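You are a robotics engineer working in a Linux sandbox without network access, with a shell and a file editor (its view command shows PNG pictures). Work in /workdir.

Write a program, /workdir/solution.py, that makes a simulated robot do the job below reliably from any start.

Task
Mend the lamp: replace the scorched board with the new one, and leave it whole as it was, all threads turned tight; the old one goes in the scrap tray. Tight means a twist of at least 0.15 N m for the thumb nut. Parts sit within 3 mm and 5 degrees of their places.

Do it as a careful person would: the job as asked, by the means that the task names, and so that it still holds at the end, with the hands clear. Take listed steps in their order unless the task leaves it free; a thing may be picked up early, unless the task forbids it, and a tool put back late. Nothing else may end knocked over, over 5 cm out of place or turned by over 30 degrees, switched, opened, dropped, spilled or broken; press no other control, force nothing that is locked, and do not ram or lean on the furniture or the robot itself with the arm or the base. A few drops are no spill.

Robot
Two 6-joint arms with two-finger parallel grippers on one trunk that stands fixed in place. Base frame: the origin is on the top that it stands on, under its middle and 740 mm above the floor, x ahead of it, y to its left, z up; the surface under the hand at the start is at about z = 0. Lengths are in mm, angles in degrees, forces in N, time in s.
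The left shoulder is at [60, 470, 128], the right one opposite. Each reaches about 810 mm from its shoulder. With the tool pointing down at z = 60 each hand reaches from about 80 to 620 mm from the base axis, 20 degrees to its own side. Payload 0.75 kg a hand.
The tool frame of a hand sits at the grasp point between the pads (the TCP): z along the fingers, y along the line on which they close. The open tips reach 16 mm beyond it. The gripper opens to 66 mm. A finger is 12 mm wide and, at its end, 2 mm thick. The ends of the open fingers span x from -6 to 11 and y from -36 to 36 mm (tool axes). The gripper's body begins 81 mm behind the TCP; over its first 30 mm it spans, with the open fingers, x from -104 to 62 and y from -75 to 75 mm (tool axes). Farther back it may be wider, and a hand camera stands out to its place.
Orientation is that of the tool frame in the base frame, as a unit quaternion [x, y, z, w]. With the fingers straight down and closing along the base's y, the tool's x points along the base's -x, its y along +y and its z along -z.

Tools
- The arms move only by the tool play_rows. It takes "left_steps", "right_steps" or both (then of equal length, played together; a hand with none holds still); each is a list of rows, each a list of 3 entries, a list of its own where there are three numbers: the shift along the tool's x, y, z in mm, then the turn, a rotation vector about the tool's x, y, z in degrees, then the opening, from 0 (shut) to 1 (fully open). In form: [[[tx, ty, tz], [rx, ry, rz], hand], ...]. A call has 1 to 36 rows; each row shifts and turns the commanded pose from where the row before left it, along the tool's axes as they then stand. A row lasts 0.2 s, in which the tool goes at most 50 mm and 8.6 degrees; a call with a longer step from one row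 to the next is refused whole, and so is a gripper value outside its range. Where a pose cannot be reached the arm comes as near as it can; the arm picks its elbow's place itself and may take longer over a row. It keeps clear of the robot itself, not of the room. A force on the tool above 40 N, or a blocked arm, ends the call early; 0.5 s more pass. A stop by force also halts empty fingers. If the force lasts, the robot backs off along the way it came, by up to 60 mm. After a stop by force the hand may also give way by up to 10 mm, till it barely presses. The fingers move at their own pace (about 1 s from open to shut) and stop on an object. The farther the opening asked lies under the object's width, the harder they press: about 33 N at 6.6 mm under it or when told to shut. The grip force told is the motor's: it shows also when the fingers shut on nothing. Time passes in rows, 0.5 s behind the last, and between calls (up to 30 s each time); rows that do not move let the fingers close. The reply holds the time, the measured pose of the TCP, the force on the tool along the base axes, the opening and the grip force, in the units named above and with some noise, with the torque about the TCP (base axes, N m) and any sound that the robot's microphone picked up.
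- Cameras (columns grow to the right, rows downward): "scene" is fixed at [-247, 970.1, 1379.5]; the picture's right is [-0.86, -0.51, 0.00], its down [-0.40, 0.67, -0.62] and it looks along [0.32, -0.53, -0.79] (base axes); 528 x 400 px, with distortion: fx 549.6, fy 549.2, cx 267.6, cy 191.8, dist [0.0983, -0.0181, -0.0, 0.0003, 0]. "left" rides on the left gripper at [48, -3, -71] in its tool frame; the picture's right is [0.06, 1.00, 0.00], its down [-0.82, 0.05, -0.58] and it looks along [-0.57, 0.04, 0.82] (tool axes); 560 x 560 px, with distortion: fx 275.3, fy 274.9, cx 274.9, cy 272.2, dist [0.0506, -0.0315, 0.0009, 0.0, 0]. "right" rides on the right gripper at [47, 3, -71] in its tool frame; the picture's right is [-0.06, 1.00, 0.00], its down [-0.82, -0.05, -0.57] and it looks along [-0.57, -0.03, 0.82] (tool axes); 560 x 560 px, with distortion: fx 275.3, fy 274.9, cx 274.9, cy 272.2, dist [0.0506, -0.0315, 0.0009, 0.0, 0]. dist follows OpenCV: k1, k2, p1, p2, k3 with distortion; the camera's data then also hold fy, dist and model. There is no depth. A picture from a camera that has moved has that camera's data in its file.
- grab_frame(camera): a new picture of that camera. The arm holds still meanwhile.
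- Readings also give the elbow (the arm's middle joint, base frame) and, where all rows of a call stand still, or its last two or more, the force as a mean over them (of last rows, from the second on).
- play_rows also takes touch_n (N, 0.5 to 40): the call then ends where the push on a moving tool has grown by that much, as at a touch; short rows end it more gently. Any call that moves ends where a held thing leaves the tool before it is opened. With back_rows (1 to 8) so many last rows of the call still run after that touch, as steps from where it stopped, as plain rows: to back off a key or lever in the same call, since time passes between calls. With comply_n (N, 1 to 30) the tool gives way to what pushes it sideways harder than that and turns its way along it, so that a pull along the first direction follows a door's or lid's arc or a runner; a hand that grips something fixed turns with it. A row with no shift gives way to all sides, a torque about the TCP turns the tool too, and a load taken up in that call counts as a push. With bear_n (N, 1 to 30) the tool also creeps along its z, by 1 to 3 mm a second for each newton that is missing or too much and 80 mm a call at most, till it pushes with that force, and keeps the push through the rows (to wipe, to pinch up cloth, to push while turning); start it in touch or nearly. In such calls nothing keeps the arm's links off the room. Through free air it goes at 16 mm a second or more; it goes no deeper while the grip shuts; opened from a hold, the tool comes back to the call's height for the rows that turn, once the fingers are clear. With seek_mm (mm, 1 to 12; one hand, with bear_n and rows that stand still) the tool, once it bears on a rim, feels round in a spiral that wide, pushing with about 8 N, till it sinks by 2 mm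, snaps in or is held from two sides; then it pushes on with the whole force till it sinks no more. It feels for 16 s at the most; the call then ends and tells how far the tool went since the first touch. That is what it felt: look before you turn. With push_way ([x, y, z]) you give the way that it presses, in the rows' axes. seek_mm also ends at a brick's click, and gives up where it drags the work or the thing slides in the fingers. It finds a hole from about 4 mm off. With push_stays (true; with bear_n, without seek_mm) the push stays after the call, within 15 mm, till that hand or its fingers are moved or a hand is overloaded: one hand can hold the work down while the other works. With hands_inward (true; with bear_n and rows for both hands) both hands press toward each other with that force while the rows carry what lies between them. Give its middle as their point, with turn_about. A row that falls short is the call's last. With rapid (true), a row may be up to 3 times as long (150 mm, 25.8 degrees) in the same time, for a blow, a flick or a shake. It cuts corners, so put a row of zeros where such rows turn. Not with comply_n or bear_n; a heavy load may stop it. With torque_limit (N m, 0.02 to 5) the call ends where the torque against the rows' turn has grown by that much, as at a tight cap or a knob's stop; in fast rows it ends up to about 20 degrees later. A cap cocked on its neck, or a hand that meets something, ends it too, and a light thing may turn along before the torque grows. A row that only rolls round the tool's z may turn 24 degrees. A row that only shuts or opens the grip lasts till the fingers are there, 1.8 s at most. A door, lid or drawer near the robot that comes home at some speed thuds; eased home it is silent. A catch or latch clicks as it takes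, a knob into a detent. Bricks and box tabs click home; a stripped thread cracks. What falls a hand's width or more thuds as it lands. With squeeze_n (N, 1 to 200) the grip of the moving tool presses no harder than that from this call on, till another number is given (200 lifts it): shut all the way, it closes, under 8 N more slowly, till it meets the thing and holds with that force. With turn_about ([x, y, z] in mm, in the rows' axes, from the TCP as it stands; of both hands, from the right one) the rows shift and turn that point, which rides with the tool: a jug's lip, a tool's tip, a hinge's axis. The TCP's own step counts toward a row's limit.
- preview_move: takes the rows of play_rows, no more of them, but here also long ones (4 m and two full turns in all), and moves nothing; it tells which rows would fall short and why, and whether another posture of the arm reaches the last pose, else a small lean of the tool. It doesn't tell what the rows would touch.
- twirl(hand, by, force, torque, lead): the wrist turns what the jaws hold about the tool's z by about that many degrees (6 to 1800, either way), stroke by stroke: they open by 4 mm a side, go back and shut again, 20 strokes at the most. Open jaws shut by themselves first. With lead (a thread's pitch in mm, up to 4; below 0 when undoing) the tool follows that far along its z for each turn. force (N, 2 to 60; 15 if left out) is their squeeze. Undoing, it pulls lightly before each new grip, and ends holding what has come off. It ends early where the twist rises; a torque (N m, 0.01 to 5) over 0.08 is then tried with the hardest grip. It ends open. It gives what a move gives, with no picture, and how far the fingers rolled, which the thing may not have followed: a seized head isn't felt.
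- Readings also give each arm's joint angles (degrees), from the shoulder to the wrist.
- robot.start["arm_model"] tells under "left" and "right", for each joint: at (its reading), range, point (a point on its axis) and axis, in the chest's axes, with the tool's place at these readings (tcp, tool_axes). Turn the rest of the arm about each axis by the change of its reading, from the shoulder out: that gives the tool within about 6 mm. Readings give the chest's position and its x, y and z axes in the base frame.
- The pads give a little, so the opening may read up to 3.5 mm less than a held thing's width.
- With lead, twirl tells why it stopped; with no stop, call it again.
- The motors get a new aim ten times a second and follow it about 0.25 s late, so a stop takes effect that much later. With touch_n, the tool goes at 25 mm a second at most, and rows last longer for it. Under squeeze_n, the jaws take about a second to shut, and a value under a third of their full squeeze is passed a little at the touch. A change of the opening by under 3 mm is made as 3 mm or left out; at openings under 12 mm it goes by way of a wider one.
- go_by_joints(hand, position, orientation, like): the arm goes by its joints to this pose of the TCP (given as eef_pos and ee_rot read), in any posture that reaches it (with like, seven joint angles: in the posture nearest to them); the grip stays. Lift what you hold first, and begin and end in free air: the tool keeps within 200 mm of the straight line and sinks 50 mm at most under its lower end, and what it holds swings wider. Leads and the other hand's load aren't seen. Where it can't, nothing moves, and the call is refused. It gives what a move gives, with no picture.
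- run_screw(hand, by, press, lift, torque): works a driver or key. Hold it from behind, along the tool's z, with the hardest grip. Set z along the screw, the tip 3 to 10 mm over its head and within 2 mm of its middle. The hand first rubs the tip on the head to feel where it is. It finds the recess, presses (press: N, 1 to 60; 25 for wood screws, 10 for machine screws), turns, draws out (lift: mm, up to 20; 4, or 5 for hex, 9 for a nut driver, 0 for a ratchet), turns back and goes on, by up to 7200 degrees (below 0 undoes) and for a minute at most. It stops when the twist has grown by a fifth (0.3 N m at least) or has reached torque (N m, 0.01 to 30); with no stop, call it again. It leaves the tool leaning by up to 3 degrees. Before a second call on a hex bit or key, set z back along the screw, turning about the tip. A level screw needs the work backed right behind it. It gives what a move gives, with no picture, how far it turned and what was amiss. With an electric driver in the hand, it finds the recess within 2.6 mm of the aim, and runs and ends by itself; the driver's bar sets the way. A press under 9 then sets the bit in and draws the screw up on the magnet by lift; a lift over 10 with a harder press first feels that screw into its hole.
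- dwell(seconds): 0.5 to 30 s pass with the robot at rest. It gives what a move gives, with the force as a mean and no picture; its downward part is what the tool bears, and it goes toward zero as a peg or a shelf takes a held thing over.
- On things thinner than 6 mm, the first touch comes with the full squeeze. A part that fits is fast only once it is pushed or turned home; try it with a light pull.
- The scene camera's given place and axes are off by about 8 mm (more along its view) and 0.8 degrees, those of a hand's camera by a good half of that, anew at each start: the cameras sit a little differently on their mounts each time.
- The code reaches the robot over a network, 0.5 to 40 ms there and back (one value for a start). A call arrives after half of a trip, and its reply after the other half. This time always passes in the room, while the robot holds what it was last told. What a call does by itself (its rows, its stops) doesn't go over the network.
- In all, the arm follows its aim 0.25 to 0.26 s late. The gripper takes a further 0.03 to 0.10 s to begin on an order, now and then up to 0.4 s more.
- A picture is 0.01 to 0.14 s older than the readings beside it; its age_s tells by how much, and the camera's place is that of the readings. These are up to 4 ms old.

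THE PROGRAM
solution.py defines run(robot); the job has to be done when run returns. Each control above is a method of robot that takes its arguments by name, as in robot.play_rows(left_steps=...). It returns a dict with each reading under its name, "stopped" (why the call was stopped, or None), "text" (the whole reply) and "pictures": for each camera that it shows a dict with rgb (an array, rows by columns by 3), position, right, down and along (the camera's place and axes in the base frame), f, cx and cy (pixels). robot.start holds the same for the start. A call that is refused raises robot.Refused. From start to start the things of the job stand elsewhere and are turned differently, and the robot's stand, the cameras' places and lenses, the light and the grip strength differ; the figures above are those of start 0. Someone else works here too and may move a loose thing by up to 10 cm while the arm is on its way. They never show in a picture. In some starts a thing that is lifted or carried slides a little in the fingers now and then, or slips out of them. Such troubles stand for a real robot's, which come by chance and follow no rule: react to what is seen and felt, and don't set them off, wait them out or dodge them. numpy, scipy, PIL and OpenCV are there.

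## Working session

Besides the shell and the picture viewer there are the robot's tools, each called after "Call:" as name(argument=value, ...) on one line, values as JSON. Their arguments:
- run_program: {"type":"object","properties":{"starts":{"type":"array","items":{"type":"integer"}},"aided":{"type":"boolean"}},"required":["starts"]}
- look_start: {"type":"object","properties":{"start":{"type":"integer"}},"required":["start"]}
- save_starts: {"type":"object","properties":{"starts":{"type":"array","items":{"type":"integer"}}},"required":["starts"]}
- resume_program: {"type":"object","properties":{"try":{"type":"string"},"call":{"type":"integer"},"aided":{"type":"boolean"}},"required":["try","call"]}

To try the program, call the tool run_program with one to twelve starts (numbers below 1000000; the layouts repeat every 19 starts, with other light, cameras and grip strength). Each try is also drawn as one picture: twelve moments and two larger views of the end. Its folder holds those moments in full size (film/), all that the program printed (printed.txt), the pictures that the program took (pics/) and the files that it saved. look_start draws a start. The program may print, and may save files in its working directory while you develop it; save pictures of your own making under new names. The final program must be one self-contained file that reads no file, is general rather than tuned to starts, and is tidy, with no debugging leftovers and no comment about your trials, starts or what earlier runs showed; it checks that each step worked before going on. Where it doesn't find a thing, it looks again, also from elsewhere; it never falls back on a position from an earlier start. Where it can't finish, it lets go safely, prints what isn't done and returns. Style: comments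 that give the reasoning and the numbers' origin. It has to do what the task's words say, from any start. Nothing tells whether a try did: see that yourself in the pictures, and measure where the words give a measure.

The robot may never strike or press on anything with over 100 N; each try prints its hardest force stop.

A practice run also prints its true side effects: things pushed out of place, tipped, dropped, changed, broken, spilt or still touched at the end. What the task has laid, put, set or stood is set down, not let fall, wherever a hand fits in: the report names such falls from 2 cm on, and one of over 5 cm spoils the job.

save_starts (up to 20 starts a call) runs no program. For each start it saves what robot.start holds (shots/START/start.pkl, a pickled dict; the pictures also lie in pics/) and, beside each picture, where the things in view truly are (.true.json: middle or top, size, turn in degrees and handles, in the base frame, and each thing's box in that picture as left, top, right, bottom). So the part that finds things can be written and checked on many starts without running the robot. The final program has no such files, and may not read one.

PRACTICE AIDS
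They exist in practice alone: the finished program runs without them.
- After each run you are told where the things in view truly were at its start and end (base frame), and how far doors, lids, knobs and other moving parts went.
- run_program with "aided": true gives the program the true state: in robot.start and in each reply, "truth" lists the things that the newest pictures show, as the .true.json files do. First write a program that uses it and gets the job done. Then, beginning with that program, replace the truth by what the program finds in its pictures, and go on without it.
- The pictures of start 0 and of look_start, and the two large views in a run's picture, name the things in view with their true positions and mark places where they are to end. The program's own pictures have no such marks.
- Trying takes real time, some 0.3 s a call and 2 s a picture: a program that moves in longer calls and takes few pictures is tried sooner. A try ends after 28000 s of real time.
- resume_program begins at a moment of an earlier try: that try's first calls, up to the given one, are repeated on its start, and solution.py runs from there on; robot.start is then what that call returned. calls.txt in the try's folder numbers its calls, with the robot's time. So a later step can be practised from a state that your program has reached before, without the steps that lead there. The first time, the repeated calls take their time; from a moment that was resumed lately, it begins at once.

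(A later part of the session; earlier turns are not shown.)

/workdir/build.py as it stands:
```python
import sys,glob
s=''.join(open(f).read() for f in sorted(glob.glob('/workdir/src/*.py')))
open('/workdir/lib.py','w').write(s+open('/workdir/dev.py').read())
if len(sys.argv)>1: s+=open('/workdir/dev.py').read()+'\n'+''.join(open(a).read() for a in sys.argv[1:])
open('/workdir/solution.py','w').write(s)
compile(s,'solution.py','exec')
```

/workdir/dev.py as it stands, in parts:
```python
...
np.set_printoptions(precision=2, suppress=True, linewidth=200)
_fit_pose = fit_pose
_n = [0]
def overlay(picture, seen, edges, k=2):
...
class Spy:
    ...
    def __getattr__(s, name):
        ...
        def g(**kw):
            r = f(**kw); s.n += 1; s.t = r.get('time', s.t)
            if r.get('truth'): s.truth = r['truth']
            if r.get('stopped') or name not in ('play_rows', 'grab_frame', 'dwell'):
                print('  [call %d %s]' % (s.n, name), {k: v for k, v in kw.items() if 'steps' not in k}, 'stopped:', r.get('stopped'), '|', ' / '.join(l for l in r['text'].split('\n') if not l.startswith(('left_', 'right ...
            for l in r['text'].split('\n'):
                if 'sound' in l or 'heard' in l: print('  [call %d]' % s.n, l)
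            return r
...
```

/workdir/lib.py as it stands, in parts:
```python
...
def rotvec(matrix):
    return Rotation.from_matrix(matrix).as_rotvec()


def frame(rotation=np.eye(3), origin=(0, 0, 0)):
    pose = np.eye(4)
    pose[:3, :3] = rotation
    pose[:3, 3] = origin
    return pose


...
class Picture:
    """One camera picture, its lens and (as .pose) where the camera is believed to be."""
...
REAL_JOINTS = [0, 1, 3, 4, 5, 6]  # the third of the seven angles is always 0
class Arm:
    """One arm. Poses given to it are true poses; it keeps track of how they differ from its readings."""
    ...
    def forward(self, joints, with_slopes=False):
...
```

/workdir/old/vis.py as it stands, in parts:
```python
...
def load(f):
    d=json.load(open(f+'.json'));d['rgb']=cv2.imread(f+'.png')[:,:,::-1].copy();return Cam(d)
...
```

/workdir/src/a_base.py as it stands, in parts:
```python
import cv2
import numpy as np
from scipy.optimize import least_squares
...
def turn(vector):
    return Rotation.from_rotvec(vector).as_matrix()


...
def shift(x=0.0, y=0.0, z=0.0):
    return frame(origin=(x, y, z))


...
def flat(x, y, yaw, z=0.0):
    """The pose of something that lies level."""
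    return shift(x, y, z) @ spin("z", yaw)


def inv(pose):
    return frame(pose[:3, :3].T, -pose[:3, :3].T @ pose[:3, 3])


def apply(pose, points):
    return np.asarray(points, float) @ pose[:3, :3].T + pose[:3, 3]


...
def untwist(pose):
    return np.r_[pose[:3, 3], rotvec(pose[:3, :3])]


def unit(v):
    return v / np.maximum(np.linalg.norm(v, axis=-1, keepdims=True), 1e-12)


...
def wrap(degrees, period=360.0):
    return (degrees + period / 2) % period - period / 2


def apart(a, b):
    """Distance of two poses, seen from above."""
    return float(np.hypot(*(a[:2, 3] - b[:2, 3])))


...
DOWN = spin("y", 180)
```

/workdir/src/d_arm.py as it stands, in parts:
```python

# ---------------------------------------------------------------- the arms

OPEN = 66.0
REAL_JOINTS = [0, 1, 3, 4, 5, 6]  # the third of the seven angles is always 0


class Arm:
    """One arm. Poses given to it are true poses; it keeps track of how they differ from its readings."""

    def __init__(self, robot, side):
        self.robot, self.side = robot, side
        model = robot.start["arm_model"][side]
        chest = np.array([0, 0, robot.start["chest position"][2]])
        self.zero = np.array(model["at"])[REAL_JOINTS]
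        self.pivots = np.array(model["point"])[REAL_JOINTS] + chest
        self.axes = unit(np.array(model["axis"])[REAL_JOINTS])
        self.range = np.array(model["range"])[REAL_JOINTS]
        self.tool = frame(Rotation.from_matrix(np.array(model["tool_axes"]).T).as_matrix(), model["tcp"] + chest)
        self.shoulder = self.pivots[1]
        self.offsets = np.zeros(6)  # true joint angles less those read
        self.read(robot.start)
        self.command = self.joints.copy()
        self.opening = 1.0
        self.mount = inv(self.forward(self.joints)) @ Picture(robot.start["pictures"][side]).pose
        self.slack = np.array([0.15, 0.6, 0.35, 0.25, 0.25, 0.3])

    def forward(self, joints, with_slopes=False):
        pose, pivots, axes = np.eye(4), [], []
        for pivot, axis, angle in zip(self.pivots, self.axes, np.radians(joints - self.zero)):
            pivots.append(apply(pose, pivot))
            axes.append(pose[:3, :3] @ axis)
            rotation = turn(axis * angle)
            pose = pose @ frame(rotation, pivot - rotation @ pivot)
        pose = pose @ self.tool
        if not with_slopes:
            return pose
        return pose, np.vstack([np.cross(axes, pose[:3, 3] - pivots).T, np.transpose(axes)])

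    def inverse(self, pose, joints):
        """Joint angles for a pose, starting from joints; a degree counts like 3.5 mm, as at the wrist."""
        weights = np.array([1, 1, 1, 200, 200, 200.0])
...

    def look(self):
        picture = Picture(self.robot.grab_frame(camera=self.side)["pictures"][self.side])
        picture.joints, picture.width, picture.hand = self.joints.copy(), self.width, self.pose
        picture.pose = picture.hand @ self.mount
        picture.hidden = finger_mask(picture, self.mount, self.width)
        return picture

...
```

Call:
run_program(starts=[0,5,7,18], aided=true)

```text
start 0: the program ran to its end; ended at 130 s after 169 calls; force stops 0; side effects: none; picture: runs/009_start0/film.png
truly, at the start (base frame, mm): lamp case middle [359.0, 108.0, 33.0], turned -120.0 degrees; new board middle [205.0, 326.0, 6.0], turned 113.0 degrees; lamp reflector middle [359.0, 108.0, 41.0], turned -120.0 degrees; lamp lens middle [359.0, 108.0, 57.0], turned -120.0 degrees; thumb nut middle [411.0, 197.0, 63.0], turned -120.0 degrees; thumb nut middle [306.0, 19.0, 63.0], turned -120.0 degrees; scrap tray top [315.0, -210.0, 4.0], turned -109.0 degrees; scrap tray middle [315.0, -210.0, 14.0], turned -109.0 degrees; leaflet middle [613.0, 164.0, 133.0], turned -91.0 degrees
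truly, at the end (base frame, mm): lamp case middle [359.0, 108.0, 33.0], turned -120.0 degrees; new board middle [205.0, 326.0, 6.0], turned 113.0 degrees; lamp reflector middle [359.0, 108.0, 41.0], turned -120.0 degrees; lamp lens middle [359.0, 108.0, 57.0], turned -120.0 degrees; thumb nut middle [411.0, 197.0, 63.0], turned -120.0 degrees; thumb nut middle [306.0, 19.0, 63.0], turned -120.0 degrees; scrap tray top [315.0, -210.0, 4.0], turned -109.0 degrees; leaflet middle [613.0, 164.0, 133.0], turned -91.0 degrees; scrap tray middle [315.0, -210.0, 14.0], turned -109.0 degrees
y_joints] {'hand': 'right', 'position': [300.0, -400.0, 220.0], 'orientation': [-0.17364817766693033, 0.9848077530122081, 1.0632884247878856e-17, 6.030208312509488e-17], 'like': [16.262316125496174, -20.5770086816217, 0.0, 112.53825104210193, -0.008065800980188336, 88.08601231043924, -3.7792703619507506]} stopped: None | time: 2.2
[-0.16 -1.02  0.05 -0.03 -0.29 -0.24] time: 2.2
left_eef_pos: [381.7, 297.9, 221.4]
left_ee_rot: [0.002, 1.0, 0.003, -0.006]
left_ft_force: [1.2, -0.3, -0.3]
left_wrist_torque: [0.1, 0.09, -0.01]
left_grip_width: 66.0
left_grasp_force: 0.0
left_joint angles: [28.1, 1.6, 0.0, 89.4, 0.1, 89.9, 27.9]
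left_elbow: [120.0, 438.0, 425.9]
right_eef_pos: [300.5, -399.0, 215.8]
right_ee_rot: [-0.173, 0.985, -0.001, -0.011]
right_ft_force: [5.7, 1.4, 4.2]
right_wrist_torque: [-0.01, 0.22, -0.01]
right_grip_width: 66.0
right_grasp_force: 0.1
right_joint angles: [16.5, -19.6, 0.0, 112.5, 0.0, 88.4, -3.4]
right_elbow: [17.0, -482.9, 431.2]
chest position: [-0.0, 0.0, 128.1]
chest axes: [[1.0, 0.0, 0.0], [0.0, 1.0, 0.0], [0.0, 0.0, 1.0]]
  [call 2 preview_move] {} stopped: None | every row is in reach
every row is in reach
  [call 3 go_by_joints] {'hand': 'left', 'position': [350.0, 330.0, 220.0], 'orientation': [0.17364817766693033, 0.9848077530122081, -1.0632884247878856e-17, 6.030208312509488e-17], 'like': [25.77531909531723, -7.027403665942191, 0.0, 99.59472615789407, 0.00650371778045629, 87.47639313580908, 5.728870938027427]} stopped: None | time: 3.2
[-0.09 -1.55  0.41 -0.11 -0.5  -0.39] time: 3.2
left_eef_pos: [351.6, 328.2, 213.4]
left_ee_rot: [0.171, 0.985, 0.003, -0.014]
left_ft_force: [9.1, -4.5, 4.1]
left_wrist_torque: [0.02, 0.11, 0.05]
left_grip_width: 66.0
left_grasp_force: 0.1
left_joint angles: [25.9, -5.5, 0.0, 99.2, 0.1, 87.9, 6.1]
left_elbow: [87.1, 457.0, 431.9]
right_eef_pos: [300.3, -399.1, 215.5]
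right_ee_rot: [-0.173, 0.985, -0.002, -0.01]
right_ft_force: [6.7, 2.8, 2.7]
right_wrist_torque: [0.02, 0.21, 0.02]
right_grip_width: 66.0
right_grasp_force: 0.0
right_joint angles: [16.5, -19.7, 0.0, 112.6, 0.0, 88.3, -3.4]
right_elbow: [17.0, -482.9, 431.2]
chest position: [-0.0, 0.0, 128.1]
chest axes: [[1.0, 0.0, 0.0], [0.0, 1.0, 0.0], [0.0, 0.0, 1.0]]
  [call 4 preview_move] {} stopped: None | every row is in reach
every row is in reach
[-0.23 -0.06 -0.1   0.07 -0.03 -0.03]
[ 0.28 -0.68 -0.7   0.14  0.04  0.13]
[ 0.29  0.83  0.44 -0.11 -0.01  0.11]
[-0.11 -0.27 -0.05  0.03 -0.05  0.  ]
[ 0.24  0.19 -0.05 -0.04  0.11  0.09]

start 5: the program ran to its end; ended at 131 s after 169 calls; force stops 0; side effects: none; picture: runs/009_start5/film.png
truly, at the start (base frame, mm): lamp case middle [372.0, 190.0, 33.0], turned -97.0 degrees; new board middle [78.0, 339.0, 6.0], turned -169.0 degrees; lamp reflector middle [372.0, 190.0, 41.0], turned -97.0 degrees; lamp lens middle [372.0, 190.0, 57.0], turned -97.0 degrees; thumb nut middle [384.0, 292.0, 63.0], turned -97.0 degrees; thumb nut middle [360.0, 87.0, 63.0], turned -97.0 degrees; scrap tray top [182.0, 116.0, 4.0], turned 99.0 degrees; scrap tray middle [182.0, 116.0, 14.0], turned 99.0 degrees
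truly, at the end (base frame, mm): lamp case middle [372.0, 190.0, 33.0], turned -97.0 degrees; new board middle [78.0, 339.0, 6.0], turned -169.0 degrees; lamp reflector middle [372.0, 190.0, 41.0], turned -97.0 degrees; lamp lens middle [372.0, 190.0, 57.0], turned -97.0 degrees; thumb nut middle [384.0, 292.0, 63.0], turned -97.0 degrees; thumb nut middle [360.0, 87.0, 63.0], turned -97.0 degrees; scrap tray top [182.0, 116.0, 4.0], turned 99.0 degrees
ints] {'hand': 'right', 'position': [300.0, -400.0, 220.0], 'orientation': [-0.17364817766693033, 0.9848077530122081, 1.0632884247878856e-17, 6.030208312509488e-17], 'like': [16.254775970833702, -20.583641518043628, 0.0, 112.51944082634148, -0.007429584311145423, 88.10629336617592, -3.7840379015956387]} stopped: None | time: 1.1
[-0.02 -0.99  0.07  0.04  0.23 -0.1 ] time: 1.1
left_eef_pos: [288.4, 409.5, 259.6]
left_ee_rot: [0.0, 1.0, 0.003, -0.006]
left_ft_force: [-0.4, 1.2, 1.5]
left_wrist_torque: [-0.1, 0.05, -0.03]
left_grip_width: 66.0
left_grasp_force: 0.1
left_joint angles: [14.9, -22.5, 0.0, 106.5, -0.1, 96.7, 14.8]
left_elbow: [2.1, 485.0, 428.0]
right_eef_pos: [302.5, -399.3, 216.0]
right_ee_rot: [-0.173, 0.985, -0.001, -0.006]
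right_ft_force: [6.5, 1.6, 0.9]
right_wrist_torque: [0.16, -0.22, -0.02]
right_grip_width: 66.0
right_grasp_force: 0.1
right_joint angles: [16.3, -19.6, 0.0, 112.4, 0.0, 87.9, -3.7]
right_elbow: [17.0, -483.1, 431.0]
chest position: [0.1, 0.0, 128.1]
chest axes: [[1.0, 0.0, 0.0], [0.0, 1.0, 0.0], [0.0, 0.0, 1.0]]
  [call 2 preview_move] {} stopped: None | every row is in reach
every row is in reach
  [call 3 go_by_joints] {'hand': 'left', 'position': [350.0, 330.0, 220.0], 'orientation': [0.17364817766693033, 0.9848077530122081, -1.0632884247878856e-17, 6.030208312509488e-17], 'like': [25.766602420996445, -7.025762068468344, 0.0, 99.58333764956942, 0.008376782565339028, 87.48183746633158, 5.72220502823555]} stopped: None | time: 2.2
[ 0.04 -0.11 -0.89  0.09 -0.34 -0.38] time: 2.2
left_eef_pos: [346.3, 332.4, 214.8]
left_ee_rot: [0.17, 0.985, 0.004, -0.011]
left_ft_force: [-5.3, 3.8, -4.0]
left_wrist_torque: [0.07, 0.21, 0.02]
left_grip_width: 66.0
left_grasp_force: 0.1
left_joint angles: [25.8, -7.0, 0.0, 100.5, -0.2, 87.8, 6.2]
left_elbow: [80.1, 460.1, 432.9]
right_eef_pos: [301.7, -399.7, 216.1]
right_ee_rot: [-0.173, 0.985, -0.001, -0.007]
right_ft_force: [5.8, 1.2, 2.2]
right_wrist_torque: [0.18, -0.2, 0.0]
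right_grip_width: 66.0
right_grasp_force: 0.1
right_joint angles: [16.3, -19.7, 0.0, 112.6, -0.1, 88.0, -3.7]
right_elbow: [15.9, -483.0, 431.0]
chest position: [0.1, 0.0, 128.1]
chest axes: [[1.0, 0.0, 0.0], [0.0, 1.0, 0.0], [0.0, 0.0, 1.0]]
  [call 4 preview_move] {} stopped: None | every row is in reach
every row is in reach
[ 0.03 -0.26 -0.21 -0.05  0.02  0.02]
[-0.76  0.03 -0.15  0.04 -0.04  0.11]
[ 0.56  0.01 -0.4   0.14  0.02  0.01]
[-0.32 -0.01 -0.56 -0.11  0.07  0.12]
[-0.05  0.09 -0.17  0.01  0.02  0.02]

start 7: the program ran to its end; ended at 131 s after 169 calls; force stops 0; side effects: none; picture: runs/009_start7/film.png
truly, at the start (base frame, mm): lamp case middle [430.0, -37.0, 33.0], turned -125.0 degrees; new board middle [252.0, 128.0, 6.0], turned 103.0 degrees; lamp reflector middle [430.0, -37.0, 41.0], turned -125.0 degrees; lamp lens middle [430.0, -37.0, 57.0], turned -125.0 degrees; thumb nut middle [489.0, 48.0, 63.0], turned -125.0 degrees; thumb nut middle [371.0, -121.0, 63.0], turned -125.0 degrees; scrap tray top [407.0, -322.0, 4.0], turned -58.0 degrees; scrap tray middle [407.0, -322.0, 14.0], turned -58.0 degrees; leaflet middle [670.0, -21.0, 133.0], turned -94.0 degrees
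truly, at the end (base frame, mm): lamp case middle [430.0, -37.0, 33.0], turned -125.0 degrees; new board middle [252.0, 128.0, 6.0], turned 103.0 degrees; lamp reflector middle [430.0, -37.0, 41.0], turned -125.0 degrees; lamp lens middle [430.0, -37.0, 57.0], turned -125.0 degrees; thumb nut middle [489.0, 48.0, 63.0], turned -125.0 degrees; thumb nut middle [371.0, -121.0, 63.0], turned -125.0 degrees; scrap tray top [407.0, -322.0, 4.0], turned -58.0 degrees; scrap tray middle [407.0, -322.0, 14.0], turned -58.0 degrees
'right', 'position': [300.0, -400.0, 220.0], 'orientation': [-0.17364817766693033, 0.9848077530122081, 1.0632884247878856e-17, 6.030208312509488e-17], 'like': [16.268689250851683, -20.579388379273006, 0.0, 112.48178060383263, -0.008637778428739099, 88.14644632817414, -3.7813609769144136]} stopped: None | time: 1.2
[-0.07 -0.76 -0.04  0.03 -0.02 -0.04] time: 1.2
left_eef_pos: [344.0, 74.2, 220.9]
left_ee_rot: [0.003, 1.0, 0.007, -0.005]
left_ft_force: [-0.7, 1.0, -0.9]
left_wrist_torque: [-0.01, -0.07, -0.01]
left_grip_width: 66.0
left_grasp_force: 0.1
left_joint angles: [54.3, 28.7, 0.0, 50.1, 0.1, 102.2, 53.9]
left_elbow: [175.0, 311.1, 362.9]
right_eef_pos: [300.9, -399.5, 216.5]
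right_ee_rot: [-0.174, 0.985, -0.001, -0.007]
right_ft_force: [6.4, 2.3, 4.1]
right_wrist_torque: [-0.15, 0.22, -0.02]
right_grip_width: 66.0
right_grasp_force: 0.0
right_joint angles: [16.4, -19.8, 0.0, 112.5, -0.1, 88.2, -3.7]
right_elbow: [16.2, -483.0, 430.0]
chest position: [0.0, 0.0, 127.9]
chest axes: [[1.0, -0.0001, 0.0], [0.0001, 1.0, 0.0], [0.0, 0.0, 1.0]]
  [call 2 preview_move] {} stopped: None | every row is in reach
every row is in reach
  [call 3 go_by_joints] {'hand': 'left', 'position': [350.0, 330.0, 220.0], 'orientation': [0.17364817766693033, 0.9848077530122081, -1.0632884247878856e-17, 6.030208312509488e-17], 'like': [25.769922742456224, -7.039702834280984, 0.0, 99.56325861767633, 0.010718544675230184, 87.52518527131849, 5.729850545869397]} stopped: None | time: 3.0
[-0.17 -1.35  0.08 -0.   -0.39 -0.25] time: 3.0
left_eef_pos: [350.5, 328.7, 212.8]
left_ee_rot: [0.173, 0.985, 0.004, -0.014]
left_ft_force: [7.5, -3.6, 2.0]
left_wrist_torque: [0.16, 0.22, 0.03]
left_grip_width: 66.0
left_grasp_force: 0.0
left_joint angles: [26.0, -5.7, 0.0, 99.5, -0.1, 87.9, 6.0]
left_elbow: [87.0, 457.3, 432.0]
right_eef_pos: [300.4, -399.6, 216.0]
right_ee_rot: [-0.174, 0.985, -0.001, -0.007]
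right_ft_force: [6.4, 2.5, 3.3]
right_wrist_torque: [-0.15, 0.19, -0.02]
right_grip_width: 66.0
right_grasp_force: 0.0
right_joint angles: [16.3, -19.9, 0.0, 112.7, -0.1, 88.1, -3.7]
right_elbow: [16.2, -483.0, 430.0]
chest position: [0.0, 0.0, 127.9]
chest axes: [[1.0, 0.0, 0.0], [0.0, 1.0, 0.0], [0.0, 0.0, 1.0]]
  [call 4 preview_move] {} stopped: None | every row is in reach
every row is in reach
[-0.16 -0.24 -0.2  -0.02  0.01 -0.1 ]
[-0.82  0.51  0.29 -0.02  0.03 -0.  ]
[-0.27 -0.98 -0.52 -0.12  0.03  0.03]
[ 0.33 -0.   -0.42  0.05  0.   -0.08]
[-0.03  0.43 -0.04  0.01  0.1   0.04]

start 18: the program ran to its end; ended at 129 s after 169 calls; force stops 0; side effects: none; picture: runs/009_start18/film.png
truly, at the start (base frame, mm): lamp case middle [276.0, 182.0, 33.0], turned -93.0 degrees; new board middle [400.0, 254.0, 6.0], turned -71.0 degrees; lamp reflector middle [276.0, 182.0, 41.0], turned -93.0 degrees; lamp lens middle [276.0, 182.0, 57.0], turned -93.0 degrees; thumb nut middle [281.0, 285.0, 63.0], turned -93.0 degrees; thumb nut middle [272.0, 79.0, 63.0], turned -93.0 degrees; scrap tray top [288.0, -112.0, 4.0], turned -108.0 degrees; scrap tray middle [288.0, -112.0, 14.0], turned -108.0 degrees
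truly, at the end (base frame, mm): lamp case middle [276.0, 182.0, 33.0], turned -93.0 degrees; new board middle [400.0, 254.0, 6.0], turned -71.0 degrees; lamp reflector middle [276.0, 182.0, 41.0], turned -93.0 degrees; lamp lens middle [276.0, 182.0, 57.0], turned -93.0 degrees; thumb nut middle [281.0, 285.0, 63.0], turned -93.0 degrees; thumb nut middle [272.0, 79.0, 63.0], turned -93.0 degrees; scrap tray top [288.0, -112.0, 4.0], turned -108.0 degrees
y_joints] {'hand': 'right', 'position': [300.0, -400.0, 220.0], 'orientation': [-0.17364817766693033, 0.9848077530122081, 1.0632884247878856e-17, 6.030208312509488e-17], 'like': [16.26650308931494, -20.588381541381157, 0.0, 112.50473601055933, -0.006071397831920968, 88.13279576837779, -3.7781525234605624]} stopped: None | time: 1.1
[ 0.54 -0.93  0.11 -0.3   0.16  0.  ] time: 1.1
left_eef_pos: [274.8, 315.8, 346.2]
left_ee_rot: [0.001, 1.0, 0.004, -0.004]
left_ft_force: [1.4, -1.6, 2.6]
left_wrist_torque: [0.17, 0.07, 0.06]
left_grip_width: 66.0
left_grasp_force: 0.0
left_joint angles: [35.7, -13.4, 0.0, 81.4, -0.1, 112.7, 35.5]
left_elbow: [51.1, 477.0, 434.0]
right_eef_pos: [302.7, -400.6, 216.5]
right_ee_rot: [-0.169, 0.986, 0.002, -0.006]
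right_ft_force: [6.9, 2.1, 3.1]
right_wrist_torque: [0.0, -0.21, 0.0]
right_grip_width: 66.0
right_grasp_force: 0.1
right_joint angles: [15.8, -19.7, 0.0, 112.4, 0.2, 87.9, -3.8]
right_elbow: [17.1, -482.1, 430.9]
chest position: [-0.2, -0.1, 128.0]
chest axes: [[1.0, 0.0, 0.0], [0.0, 1.0, 0.0], [0.0, 0.0, 1.0]]
  [call 2 preview_move] {} stopped: None | every row is in reach
every row is in reach
  [call 3 go_by_joints] {'hand': 'left', 'position': [350.0, 330.0, 220.0], 'orientation': [0.17364817766693033, 0.9848077530122081, -1.0632884247878856e-17, 6.030208312509488e-17], 'like': [25.773775938857952, -7.043556870320113, 0.0, 99.56911878695591, 0.01228877036530241, 87.51032617386097, 5.731197070682811]} stopped: None | time: 2.3
[ 0.08 -0.12  0.11 -0.09 -0.32 -0.11] time: 2.3
left_eef_pos: [349.6, 330.3, 219.9]
left_ee_rot: [0.172, 0.985, 0.0, -0.003]
left_ft_force: [1.9, -1.0, 4.3]
left_wrist_torque: [0.17, 0.19, 0.02]
left_grip_width: 66.0
left_grasp_force: 0.0
left_joint angles: [25.8, -6.9, 0.0, 99.5, 0.0, 87.8, 5.9]
left_elbow: [81.1, 460.0, 433.0]
right_eef_pos: [301.1, -400.0, 215.6]
right_ee_rot: [-0.172, 0.985, 0.001, -0.006]
right_ft_force: [6.8, 0.9, 2.2]
right_wrist_torque: [0.1, -0.03, 0.03]
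right_grip_width: 66.0
right_grasp_force: 0.0
right_joint angles: [16.1, -19.9, 0.0, 112.7, 0.2, 87.9, -3.8]
right_elbow: [16.0, -483.2, 430.0]
chest position: [-0.2, -0.1, 128.0]
chest axes: [[1.0, 0.0, 0.0], [0.0, 1.0, 0.0], [0.0, 0.0, 1.0]]
  [call 4 preview_move] {} stopped: None | every row is in reach
every row is in reach
[-0.1   0.25 -0.14 -0.08  0.02 -0.01]
[-0.42  0.45  0.45 -0.01 -0.11 -0.  ]
[-0.8  -0.4  -0.15 -0.14  0.07  0.07]
[ 0.01 -0.48 -0.21 -0.18 -0.08 -0.08]
[-0.54 -0.02  0.1  -0.05  0.05  0.01]
```

```bash
cd /workdir
cat > t3.py <<'EOF'
import pickle,numpy as np,sys
from lib import *
for s,r in (('left',280),('left',380),('left',460),('left',530),('right',450)):
    for st in (0,5,7,18):
        log=pickle.load(open('runs/009_start%d/log.pkl'%st,'rb'))
        S=[l for l in log if l[0]==s and l[1]==(r,'stair')]
        lag=np.array([l[3]-l[4] for l in S])
        up=lag[6:15];dn=lag[-8:]
        print(st,s,r,'half',(up.mean(0)-dn.mean(0))/2,'bias',(up.mean(0)+dn.mean(0))/2,'sd',np.sqrt(up.var(0)/2+dn.var(0)/2), 'ik-read',np.mean([l[4]-np.array(l[7])[REAL_JOINTS] for l in S],0))
log=pickle.load(open('runs/009_start0/log.pkl','rb'))
S=[l for l in log if l[0]=='left' and l[1]==(460,'stair')]
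for l in S: print(l[3]-np.array(l[7])[REAL_JOINTS],l[3]-l[4],l[8])
EOF
python3 t3.py
```

```text
0 left 280 half [0.06 0.53 0.32 0.09 0.26 0.06] bias [ 0.01 -0.59 -0.4   0.04  0.02 -0.03] sd [0.09 0.15 0.11 0.09 0.12 0.24] ik-read [ 0.03 -0.    0.02 -0.03 -0.04  0.03]
5 left 280 half [0.15 0.54 0.31 0.03 0.3  0.09] bias [-0.07 -0.67 -0.3   0.05 -0.12 -0.09] sd [0.1  0.09 0.08 0.08 0.11 0.16] ik-read [-0.01  0.01  0.02  0.01 -0.02 -0.  ]
7 left 280 half [0.14 0.49 0.33 0.09 0.24 0.12] bias [-0.02 -0.7  -0.3   0.05 -0.09  0.02] sd [0.07 0.09 0.09 0.1  0.11 0.15] ik-read [ 0.01 -0.02  0.01  0.01  0.04  0.02]
18 left 280 half [0.09 0.47 0.41 0.04 0.21 0.15] bias [-0.15 -0.6  -0.42  0.04  0.06 -0.14] sd [0.08 0.13 0.1  0.13 0.1  0.21] ik-read [ 0.01 -0.01 -0.01 -0.01  0.02  0.  ]
0 left 380 half [0.07 0.73 0.33 0.18 0.22 0.08] bias [-0.05 -0.9  -0.37  0.05 -0.05 -0.01] sd [0.06 0.1  0.1  0.16 0.11 0.17] ik-read [ 0.    0.01  0.02  0.02 -0.02 -0.02]
5 left 380 half [0.16 0.66 0.41 0.15 0.09 0.06] bias [ 0.04 -0.81 -0.4  -0.07 -0.06  0.13] sd [0.06 0.09 0.1  0.11 0.18 0.15] ik-read [ 0.    0.    0.03  0.01 -0.03  0.01]
7 left 380 half [0.16 0.78 0.23 0.1  0.18 0.22] bias [-0.03 -0.95 -0.29  0.02 -0.15 -0.01] sd [0.08 0.16 0.17 0.11 0.14 0.12] ik-read [ 0.01 -0.02  0.01 -0.    0.    0.01]
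18 left 380 half [0.08 0.73 0.3  0.09 0.32 0.09] bias [-0.01 -0.84 -0.35 -0.01 -0.02 -0.04] sd [0.11 0.12 0.11 0.08 0.18 0.17] ik-read [-0.01 -0.01 -0.    0.   -0.01  0.01]
0 left 460 half [0.13 0.84 0.34 0.12 0.16 0.15] bias [-0.   -1.18 -0.28 -0.04 -0.02 -0.04] sd [0.06 0.13 0.12 0.1  0.13 0.13] ik-read [ 0.02  0.01  0.01 -0.   -0.    0.02]
5 left 460 half [0.16 0.88 0.27 0.1  0.24 0.15] bias [ 0.07 -1.2  -0.3  -0.06 -0.08  0.13] sd [0.08 0.09 0.15 0.1  0.16 0.15] ik-read [-0.01 -0.    0.01  0.01 -0.02  0.01]
7 left 460 half [0.14 0.88 0.18 0.05 0.28 0.16] bias [ 0.03 -1.14 -0.4   0.04 -0.05 -0.03] sd [0.08 0.11 0.16 0.1  0.15 0.11] ik-read [ 0.   -0.02  0.03  0.01  0.   -0.02]
18 left 460 half [0.13 0.76 0.34 0.07 0.14 0.2 ] bias [-0.01 -1.2  -0.28  0.06 -0.02  0.  ] sd [0.05 0.12 0.12 0.08 0.14 0.1 ] ik-read [-0.   -0.04  0.05  0.01 -0.02  0.01]
0 left 530 half [0.09 0.92 0.27 0.17 0.06 0.12] bias [-0.05 -1.4  -0.18 -0.02 -0.06 -0.04] sd [0.05 0.14 0.16 0.1  0.14 0.13] ik-read [ 0.    0.    0.   -0.01 -0.01  0.01]
5 left 530 half [ 0.15  0.85  0.37  0.15 -0.01  0.16] bias [ 0.01 -1.34 -0.42 -0.   -0.01 -0.  ] sd [0.07 0.23 0.31 0.08 0.24 0.2 ] ik-read [ 0.01 -0.    0.01  0.01 -0.01 -0.01]
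7 left 530 half [0.14 1.04 0.11 0.1  0.19 0.17] bias [ 0.03 -1.4  -0.33  0.01 -0.09 -0.01] sd [0.07 0.13 0.21 0.08 0.15 0.13] ik-read [ 0.01 -0.02  0.03  0.01  0.01 -0.01]
18 left 530 half [0.14 0.9  0.26 0.1  0.13 0.23] bias [-0.05 -1.31 -0.35  0.01  0.03 -0.04] sd [0.06 0.11 0.15 0.1  0.17 0.14] ik-read [ 0.02 -0.04  0.05  0.01 -0.02  0.  ]
0 right 450 half [0.17 0.8  0.28 0.11 0.16 0.17] bias [ 0.03 -1.05 -0.37 -0.08 -0.02  0.06] sd [0.03 0.13 0.13 0.1  0.14 0.11] ik-read [ 0.    0.02  0.02  0.02 -0.05  0.01]
5 right 450 half [0.12 0.8  0.24 0.14 0.15 0.01] bias [-0.01 -1.04 -0.41  0.05 -0.08 -0.03] sd [0.05 0.1  0.09 0.07 0.1  0.12] ik-read [-0.01 -0.    0.01 -0.   -0.   -0.  ]
7 right 450 half [0.1  0.84 0.23 0.2  0.21 0.04] bias [-0.04 -0.94 -0.53  0.01  0.06  0.02] sd [0.08 0.17 0.17 0.12 0.13 0.17] ik-read [-0.01  0.   -0.01  0.01  0.01 -0.  ]
18 right 450 half [0.1  0.85 0.17 0.09 0.22 0.13] bias [-0.02 -1.06 -0.37  0.07 -0.12 -0.03] sd [0.08 0.15 0.14 0.13 0.14 0.17] ik-read [-0.01 -0.02  0.   -0.01  0.    0.02]
[-0.08 -0.48  0.08  0.11 -0.22 -0.07] [-0.13 -0.4  -0.    0.03 -0.08  0.01] [525.8, 396.2, 101.1]
[ 0.02 -0.18  0.08  0.26 -0.07  0.08] [-0.05 -0.22  0.07  0.2  -0.05  0.13] [524.7, 396.3, 99.5]
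[ 0.02 -0.18  0.08  0.31 -0.02 -0.17] [-0.   -0.23  0.06  0.24 -0.04 -0.15] [522.9, 395.8, 95.8]
[ 0.02 -0.48  0.18  0.26  0.03 -0.02] [ 0.02 -0.53  0.31  0.31 -0.1  -0.05] [521.9, 395.1, 91.1]
[ 0.12 -0.48  0.18  0.31 -0.02  0.13] [ 0.08 -0.52  0.17  0.33  0.02  0.1 ] [519.8, 394.7, 87.0]
[ 0.12 -0.68  0.38  0.26 -0.37  0.28] [ 0.17 -0.68  0.34  0.25 -0.41  0.31] [517.2, 394.3, 83.1]
[ 0.22 -0.38  0.08  0.11 -0.02  0.03] [ 0.17 -0.38  0.11  0.11 -0.05 -0.12] [515.4, 392.8, 80.9]
[ 0.12 -0.28 -0.02 -0.04  0.03  0.08] [ 0.11 -0.29 -0.06 -0.03  0.09 -0.04] [512.9, 390.9, 77.4]
[ 0.12 -0.18 -0.02  0.11  0.08  0.13] [ 0.11 -0.15 -0.03  0.06  0.06  0.19] [511.1, 390.2, 75.3]
[ 0.22 -0.28  0.18  0.06  0.13  0.28] [ 0.12 -0.31  0.11  0.18  0.12  0.16] [509.9, 389.6, 71.3]
[ 0.22 -0.28  0.18  0.11  0.18  0.43] [ 0.24 -0.31  0.22  0.04  0.07  0.43] [508.3, 389.1, 68.5]
[ 0.12 -0.48 -0.02 -0.04  0.03 -0.02] [ 0.1  -0.58  0.1  -0.03 -0.04  0.1 ] [504.6, 387.1, 62.5]
[ 0.12 -0.38  0.08  0.11  0.18  0.03] [ 0.08 -0.44  0.1   0.19  0.25  0.01] [503.7, 386.5, 60.3]
[ 0.12 -0.38  0.08  0.16  0.33  0.08] [ 0.11 -0.4   0.09  0.15  0.32  0.06] [501.8, 385.7, 57.3]
[ 0.12 -0.28 -0.02  0.11  0.38  0.23] [ 0.13 -0.2  -0.13  0.11  0.45  0.2 ] [499.1, 384.9, 54.6]
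[ 0.02 -0.78 -0.22 -0.14 -0.07  0.08] [ 0.06 -0.81 -0.2  -0.22 -0.07  0.14] [498.1, 384.7, 52.9]
[-0.08 -1.08 -0.42 -0.09 -0.12 -0.07] [-0.07 -1.12 -0.38 -0.14 -0.16  0.04] [498.5, 385.2, 52.9]
[-0.18 -1.38 -0.52 -0.14  0.03 -0.22] [-0.2  -1.35 -0.54 -0.07  0.02 -0.22] [500.0, 385.4, 53.5]
[-0.08 -1.68 -0.62 -0.09 -0.12 -0.37] [-0.1  -1.7  -0.55 -0.09 -0.23 -0.37] [501.0, 387.2, 54.0]
[-0.18 -1.98 -0.32  0.16 -0.27 -0.22] [-0.23 -1.89 -0.44  0.18 -0.17 -0.29] [503.7, 387.9, 56.2]
[-0.08 -2.18 -0.42 -0.09 -0.32 -0.07] [-0.07 -2.21 -0.44 -0.03 -0.29 -0.06] [505.2, 389.5, 57.0]
[-0.08 -2.08 -0.52 -0.14 -0.17 -0.22] [-0.17 -2.09 -0.45 -0.08 -0.29 -0.24] [507.3, 389.5, 61.2]
[-0.08 -2.08 -0.62 -0.29 -0.32 -0.27] [-0.11 -2.   -0.74 -0.2  -0.12 -0.24] [508.6, 390.6, 63.8]
[-0.18 -2.08 -0.72 -0.14 -0.17 -0.02] [-0.21 -2.05 -0.73 -0.06 -0.15 -0.13] [510.6, 391.3, 66.8]
[-0.18 -2.18 -0.32 -0.19 -0.22 -0.07] [-0.15 -2.09 -0.5  -0.27 -0.15 -0.11] [513.8, 391.8, 70.9]
[-0.18 -2.18 -0.42 -0.04 -0.37 -0.12] [-0.22 -2.18 -0.48  0.07 -0.32 -0.23] [515.4, 393.4, 73.7]
[-0.18 -1.98 -0.62 -0.19 -0.02 -0.27] [-0.17 -1.98 -0.56 -0.19 -0.14 -0.34] [517.7, 393.9, 78.3]
[ 0.02 -1.98 -0.72 -0.34 -0.17 -0.22] [-0.   -2.05 -0.64 -0.36 -0.29 -0.22] [518.9, 395.8, 80.8]
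[-0.08 -1.68 -0.82 -0.09 -0.02  0.03] [-0.06 -1.69 -0.87 -0.18  0.04 -0.03] [521.1, 396.9, 86.1]
```

```bash
cd /workdir && cat > t3.py <<'EOF'
import pickle,numpy as np,sys
from lib import *
class Rb:
    def __init__(s,n): s.start=pickle.load(open('shots/%d/start.pkl'%n,'rb'))
for st in (0,5):
  log=pickle.load(open('runs/009_start%d/log.pkl'%st,'rb'))
  A=Arm(Rb(st),'left')
  for r in (280,460,530):
    S=[l for l in log if l[0]=='left' and l[1]==(r,'stair')]
    E=[]
    for l in S:
        P=A.forward(np.array(l[7])[REAL_JOINTS]);Q=frame(Rotation.from_quat(l[9]).as_matrix(),l[8])
        E.append(np.r_[P[:3,3]-Q[:3,3],np.degrees(rotvec(P[:3,:3]@Q[:3,:3].T))])
    print(st,r,np.mean(E,0),np.std(E,0))
EOF
python3 t3.py
```

```text
0 280 [-0.04  0.05  0.06 -0.02  0.03  0.01] [0.21 0.17 0.24 0.05 0.07 0.08]
0 460 [ 0.07  0.12  0.09 -0.   -0.01 -0.  ] [0.19 0.26 0.25 0.06 0.06 0.07]
0 530 [-0.01 -0.01  0.04 -0.01  0.   -0.  ] [0.2  0.25 0.33 0.05 0.06 0.05]
5 280 [ 0.07 -0.01  0.14  0.01 -0.01 -0.01] [0.23 0.19 0.25 0.05 0.07 0.06]
5 460 [-0.04 -0.03  0.04  0.01  0.01 -0.02] [0.17 0.27 0.25 0.05 0.05 0.05]
5 530 [ 0.01  0.1   0.05  0.01 -0.    0.02] [0.2  0.28 0.34 0.06 0.06 0.06]
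```

```bash
cd /workdir && python3 - <<'EOF'
import re
s=open('src/a_base.py').read()
s=s.replace('''    return Rotation.from_rotvec(vector).as_matrix()
''','''    return cv2.Rodrigues(np.array(vector, float))[0]
''')
s=s.replace('''def apart(a, b):''','''def gap(goal, pose):
    """What is missing from pose to goal, along and about the base's axes (mm, radians)."""
    return np.r_[goal[:3, 3] - pose[:3, 3], rotvec(goal[:3, :3] @ pose[:3, :3].T)]


def apart(a, b):''')
s=s.replace('import cv2\n','import itertools\n\nimport cv2\n')
open('src/a_base.py','w').write(s)
old=open('src/d_arm.py').read()
tail=old[old.index('    def look(self):'):]
new='''

# ---------------------------------------------------------------- the arms

OPEN = 66.0
REAL_JOINTS = [0, 1, 3, 4, 5, 6]  # the third of the seven angles is always 0
JOINT_SETS = [np.array(chosen) for chosen in itertools.product((False, True), repeat=6)][1:]


class Arm:
    """One arm. Poses given to it are true poses; it keeps track of how they differ from its readings."""

    def __init__(self, robot, side):
        self.robot, self.side = robot, side
        model = robot.start["arm_model"][side]
        chest = np.array([0, 0, robot.start["chest position"][2]])
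        self.zero = np.array(model["at"])[REAL_JOINTS]
        self.pivots = np.array(model["point"])[REAL_JOINTS] + chest
        self.axes = unit(np.array(model["axis"])[REAL_JOINTS])
        self.range = np.array(model["range"])[REAL_JOINTS]
        self.tool = frame(Rotation.from_matrix(np.array(model["tool_axes"]).T).as_matrix(), model["tcp"] + chest)
        self.shoulder = self.pivots[1]
        self.offsets = np.zeros(6)  # true joint angles less those read
        self.read(robot.start)
        self.command = self.joints.copy()  # what the motors were last told
        self.aim = self.joints.copy()  # where that was meant to bring the joints
        self.opening = 1.0
        self.mount = inv(self.forward(self.joints)) @ Picture(robot.start["pictures"][side]).pose

    def forward(self, joints, with_slopes=False):
        pose, pivots, axes = np.eye(4), [], []
        for pivot, axis, angle in zip(self.pivots, self.axes, np.radians(joints - self.zero)):
            pivots.append(apply(pose, pivot))
            axes.append(pose[:3, :3] @ axis)
            rotation = turn(axis * angle)
            pose = pose @ frame(rotation, pivot - rotation @ pivot)
        pose = pose @ self.tool
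        if not with_slopes:
            return pose
        return pose, np.vstack([np.cross(axes, pose[:3, 3] - pivots).T, np.transpose(axes)]) * np.pi / 180

    def inverse(self, pose, joints):
        """Joint angles for a pose, starting from joints; a degree counts like 3.5 mm, as at the wrist."""
        weights = np.array([1, 1, 1, 200, 200, 200.0])
        for _ in range(60):
            now, slopes = self.forward(joints, True)
            slopes = slopes * weights[:, None]
            step = np.linalg.solve(slopes.T @ slopes + 0.003 * np.eye(6), slopes.T @ (weights * gap(pose, now)))
            joints = joints + step * min(1.0, 15 / max(abs(step).max(), 1e-9))
            if abs(step).max() < 3e-3:
                break
        return joints

    def read(self, reply):
        """Take in a reply. Joints, place and turn are each rounded; weighed by that, together they tell more."""
        self.reply = reply
        told = frame(Rotation.from_quat(reply[self.side + "_ee_rot"]).as_matrix(), reply[self.side + "_eef_pos"])
        joints = np.array(reply[self.side + "_joint angles"], float)[REAL_JOINTS]
        pose, slopes = self.forward(joints, True)
        weights = 1 / np.r_[[0.1] * 3, [np.radians(0.05)] * 3]
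        slopes = slopes * weights[:, None]
        self.joints = joints + np.linalg.solve(slopes.T @ slopes + np.eye(6) / 0.035 ** 2,
                                               slopes.T @ (weights * gap(told, pose)))
        self.width = reply[self.side + "_grip_width"]

    @property
    def pose(self):
        return self.forward(self.joints + self.offsets)

    @property
    def aimed(self):
        return self.forward(self.aim + self.offsets)

    def out(self, pose):
        """How far pose lies from the shoulder, seen from above."""
        return float(np.hypot(*(pose[:2, 3] - self.shoulder[:2])))

    def solve(self, pose):
        """The readings at which the tool is truly at pose, with the elbow up and the wrist unflipped."""
        out = pose[:2, 3] - self.shoulder[:2]
        waist = np.degrees(np.arctan2(out[1], out[0])) * self.axes[0, 2]
        seed = np.array([waist, 5.0, 90.0, 0.0, 85.0, 0.0])
        seed[5] = np.degrees(rotvec(self.forward(seed)[:3, :3].T @ pose[:3, :3]) @ (self.tool[:3, :3].T @ self.axes[5]))
        joints = self.inverse(pose, seed) - self.offsets
        joints[5] = wrap(joints[5])
        return joints

    def order(self, joints, ways=0.0):
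        """The command that holds the joints at these angles or, with ways of +-1, just moves them there.

        Shoulder and elbow sag, and each joint only follows once the command leads it by its friction.
        Both were measured by stepping the joints up and down at reaches of 280 to 530 mm."""
        out = self.out(self.forward(joints))
        sag = np.array([0, (out - 70) / 335, 0.35, 0, 0, 0])
        friction = np.array([0.13, 0.05 + out / 590, 0.3, 0.1, 0.2, 0.14])
        return joints - sag + ways * friction

    def anchor(self):
        """Rows build on the commanded pose, which no reading tells; naming a pose outright makes it known."""
        self.command = self.order(self.joints)
        pose = self.forward(self.command)
        self.read(self.robot.go_by_joints(hand=self.side, position=pose[:3, 3].tolist(),
                                          orientation=Rotation.from_matrix(pose[:3, :3]).as_quat().tolist(),
                                          like=np.insert(self.command, 2, 0).tolist()))

    def play(self, commands, **options):
        """Send commands for the joints, one to a row. False if the call was stopped."""
        for first in range(0, len(commands), 36):
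            rows, before = [], self.forward(self.command)
            for joints in commands[first:first + 36]:
                after = self.forward(joints)
                step = untwist(inv(before) @ after)
                rows.append([step[:3].tolist(), np.degrees(step[3:]).tolist(), float(self.opening)])
                before = after
            self.read(self.robot.play_rows(**{self.side + "_steps": rows}, **options))
            self.command = joints.copy()
            if self.reply["stopped"]:
                self.command, self.aim = self.joints.copy(), self.joints.copy()
                return False
        return True

    def follow(self, path, rest=0, **options):
        """Lead the joints along a list of angles, then rest for some rows."""
        ways = np.clip(np.diff([self.aim] + list(path), axis=0) / 0.02, -1, 1)
        commands = [self.order(joints, way) for joints, way in zip(path, ways)]
        self.aim = path[-1].copy()
        return self.play(commands + commands[-1:] * rest, **options)

    def move(self, pose, stride=30.0, rest=0, **options):
        """Go to pose in a straight line, easing in and out, at up to stride mm (a fifth of that in degrees) a row."""
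        start, end = self.aim, self.solve(pose)
        ends = [self.forward(joints) for joints in (start, end)]
        length = max(np.linalg.norm(gap(*ends)[:3]), 5.0 * abs(end - start).max())
        count = int(np.ceil(length / stride)) + 1
        speed = np.minimum(1.0, np.minimum(np.arange(count) + 1.0, count - np.arange(count)) / 2)
        path = []
        for share in np.cumsum(speed) / speed.sum():
            joints = start + share * (end - start)
            place = ends[0][:3, 3] + share * (ends[1][:3, 3] - ends[0][:3, 3])
            path.append(self.inverse(frame(self.forward(joints)[:3, :3], place), joints))
        return self.follow(path, rest, **options)

    def relax(self):
        """Aim at where the joints are, so that they do not creep on."""
        self.aim = self.joints.copy()
        return self.play([self.order(self.aim)])

    def grip(self, width, rest=1, **options):
        self.opening = float(np.clip(width / OPEN, 0, 1))
        return self.follow([self.aim], rest, **options)

    def settle(self, pose, within=0.5, height=1.5, lever=100.0, tries=10):
        """Bring the tool to pose by the readings: within so many mm across and in height.

        A turn about the vertical counts by how it moves a point at lever. A joint that is moved lands
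        with a scatter of 0.08 degrees, so each try moves only those joints that promise the least miss."""
        weights = np.array([1, 1, within / height, 60, 60, lever])
        for attempt in range(tries + 1):
            now, slopes = self.forward(self.joints + self.offsets, True)
            miss, slopes = weights * gap(pose, now), slopes * weights[:, None]
            if np.linalg.norm(miss) < within or attempt == tries:
                break
            plans = []
            for chosen in JOINT_SETS:
                step = np.zeros(6)
                step[chosen] = np.linalg.lstsq(slopes[:, chosen], miss, rcond=None)[0]
                plans.append((np.sum((miss - slopes @ step) ** 2) + np.sum((0.08 * slopes[:, chosen]) ** 2), step))
            step = min(plans, key=lambda plan: plan[0])[1]
            shares = np.linspace(0, 1, 2 + int(np.linalg.norm(miss / weights) / 3))[1:]
            self.aim = self.joints + step
            commands = [self.order(self.joints + share * step, np.sign(step)) for share in shares]
            if not self.play(commands + commands[-1:]):
                return False
        self.aim = self.joints.copy()
        return np.linalg.norm(miss) < 2 * within

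'''
open('src/d_arm.py','w').write(new+tail)
s=open('dev.py').read()
s=s.replace('''            if r.get('stopped') or name not in ('play_rows', 'grab_frame', 'dwell'):
                print('  [call %d %s]' % (s.n, name), {k: v for k, v in kw.items() if 'steps' not in k}, 'stopped:', r.get('stopped'), '|', ' / '.join(l for l in r['text'].split('\\n') if not l.startswith(('left_', 'right_', 'chest'))))''','''            if r.get('stopped') or name not in ('play_rows', 'grab_frame', 'dwell', 'go_by_joints'):
                print('  [call %d %s t=%.0f]' % (s.n, name, s.t), {k: v for k, v in kw.items() if 'steps' not in k}, ' / '.join(l for l in r['text'].split('\\n') if not l.startswith(('left_', 'right_', 'chest', 'time', 'left joints', 'right joints'))))''')
s=s.replace("_fit_pose = fit_pose\n","""_print = print
def print(*a):
    with open('log.txt', 'a') as f: _print(*a, file=f)
if __name__ == 'lib': print = _print
D = np.array([1, 1, 1, 57.3, 57.3, 57.3])
""")
open('dev.py','w').write(s)
EOF
cat > x4.py <<'EOF'
def run(robot):
    robot=Spy(robot)
    L,R=Arm(robot,'left'),Arm(robot,'right')
    L.anchor();R.anchor()
    R.move(flat(300,-400,20,220)@DOWN)
    L.move(flat(400,470,0,200)@DOWN)
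    rng=np.random.default_rng(1)
    for i in range(14):
        r,d,yaw=rng.uniform(300,555),rng.uniform(-5,30),rng.uniform(-90,90)
        g=flat(60+r*np.cos(np.radians(d)),470+r*np.sin(np.radians(d)),yaw,90)@DOWN
        L.move(shift(z=25)@g);L.move(g,10,1);e0=gap(g,L.pose)*D
        n=robot.n;ok=L.settle(g);n=robot.n-n;e1=gap(g,L.pose)*D
        es=[]
        for z in (5,10,15):
            L.move(shift(z=-z)@g,2.5,1);es.append((gap(shift(z=-z)@g,L.pose)*D)[:3])
        L.move(shift(z=5)@g,3,1);eu=(gap(shift(z=5)@g,L.pose)*D)[:3]
        L.relax();p=L.pose;L.read(robot.dwell(seconds=4));ec=(gap(p,L.pose)*D)[:3]
        print(int(r),e0[:3],'|',ok,n,e1,'| dn',*es,'up',eu,'creep',ec)
EOF
python3 build.py x4.py
```

```text
(no output)
```

Call:
run_program(starts=[5,18], aided=true)

```text
start 5: the program crashed; ended at 246 s after 154 calls; force stops 0; side effects: none; picture: runs/010_start5/film.png
truly, at the start (base frame, mm): lamp case middle [372.0, 190.0, 33.0], turned -97.0 degrees; new board middle [78.0, 339.0, 6.0], turned -169.0 degrees; lamp reflector middle [372.0, 190.0, 41.0], turned -97.0 degrees; lamp lens middle [372.0, 190.0, 57.0], turned -97.0 degrees; thumb nut middle [384.0, 292.0, 63.0], turned -97.0 degrees; thumb nut middle [360.0, 87.0, 63.0], turned -97.0 degrees; scrap tray top [182.0, 116.0, 4.0], turned 99.0 degrees; scrap tray middle [182.0, 116.0, 14.0], turned 99.0 degrees
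truly, at the end (base frame, mm): lamp case middle [372.0, 190.0, 33.0], turned -97.0 degrees; new board middle [78.0, 339.0, 6.0], turned -169.0 degrees; lamp reflector middle [372.0, 190.0, 41.0], turned -97.0 degrees; lamp lens middle [372.0, 190.0, 57.0], turned -97.0 degrees; thumb nut middle [384.0, 292.0, 63.0], turned -97.0 degrees; thumb nut middle [360.0, 87.0, 63.0], turned -97.0 degrees; scrap tray top [182.0, 116.0, 4.0], turned 99.0 degrees; leaflet middle [568.0, 38.0, 133.0], turned -92.0 degrees
Traceback (most recent call last):
  File "solution.py", line 659, in run
    L.move(shift(z=25)@g);L.move(g,10,1);e0=gap(g,L.pose)*D
    ~~~~~~^^^^^^^^^^^^^^^
  File "solution.py", line 517, in move
    return self.follow(path, rest, **options)
           ~~~~~~~~~~~^^^^^^^^^^^^^^^^^^^^^^^
  File "solution.py", line 503, in follow
    return self.play(commands + commands[-1:] * rest, **options)
           ~~~~~~~~~^^^^^^^^^^^^^^^^^^^^^^^^^^^^^^^^^^^^^^^^^^^^
  File "solution.py", line 491, in play
    self.read(self.robot.play_rows(**{self.side + "_steps": rows}, **options))
              ~~~~~~~~~~~~~~~~~~~~^^^^^^^^^^^^^^^^^^^^^^^^^^^^^^^^^^^^^^^^^^^
  File "solution.py", line 623, in g
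    r = f(**kw); s.n += 1; s.t = r.get('time', s.t)
Refused: row 2 steps farther than a row can; nothing moved

start 18: the program crashed; ended at 260 s after 173 calls; force stops 0; side effects: none; picture: runs/010_start18/film.png
truly, at the start (base frame, mm): lamp case middle [276.0, 182.0, 33.0], turned -93.0 degrees; new board middle [400.0, 254.0, 6.0], turned -71.0 degrees; lamp reflector middle [276.0, 182.0, 41.0], turned -93.0 degrees; lamp lens middle [276.0, 182.0, 57.0], turned -93.0 degrees; thumb nut middle [281.0, 285.0, 63.0], turned -93.0 degrees; thumb nut middle [272.0, 79.0, 63.0], turned -93.0 degrees; scrap tray top [288.0, -112.0, 4.0], turned -108.0 degrees; scrap tray middle [288.0, -112.0, 14.0], turned -108.0 degrees
truly, at the end (base frame, mm): lamp case middle [276.0, 182.0, 33.0], turned -93.0 degrees; new board middle [400.0, 254.0, 6.0], turned -71.0 degrees; lamp reflector middle [276.0, 182.0, 41.0], turned -93.0 degrees; lamp lens middle [276.0, 182.0, 57.0], turned -93.0 degrees; thumb nut middle [281.0, 285.0, 63.0], turned -93.0 degrees; thumb nut middle [272.0, 79.0, 63.0], turned -93.0 degrees; scrap tray top [288.0, -112.0, 4.0], turned -108.0 degrees; scrap tray middle [288.0, -112.0, 14.0], turned -108.0 degrees; leaflet middle [632.0, 60.0, 133.0], turned -88.0 degrees
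Traceback (most recent call last):
  File "solution.py", line 659, in run
    L.move(shift(z=25)@g);L.move(g,10,1);e0=gap(g,L.pose)*D
    ~~~~~~^^^^^^^^^^^^^^^
  File "solution.py", line 517, in move
    return self.follow(path, rest, **options)
           ~~~~~~~~~~~^^^^^^^^^^^^^^^^^^^^^^^
  File "solution.py", line 503, in follow
    return self.play(commands + commands[-1:] * rest, **options)
           ~~~~~~~~~^^^^^^^^^^^^^^^^^^^^^^^^^^^^^^^^^^^^^^^^^^^^
  File "solution.py", line 491, in play
    self.read(self.robot.play_rows(**{self.side + "_steps": rows}, **options))
              ~~~~~~~~~~~~~~~~~~~~^^^^^^^^^^^^^^^^^^^^^^^^^^^^^^^^^^^^^^^^^^^
  File "solution.py", line 623, in g
    r = f(**kw); s.n += 1; s.t = r.get('time', s.t)
Refused: row 2 steps farther than a row can; nothing moved
```

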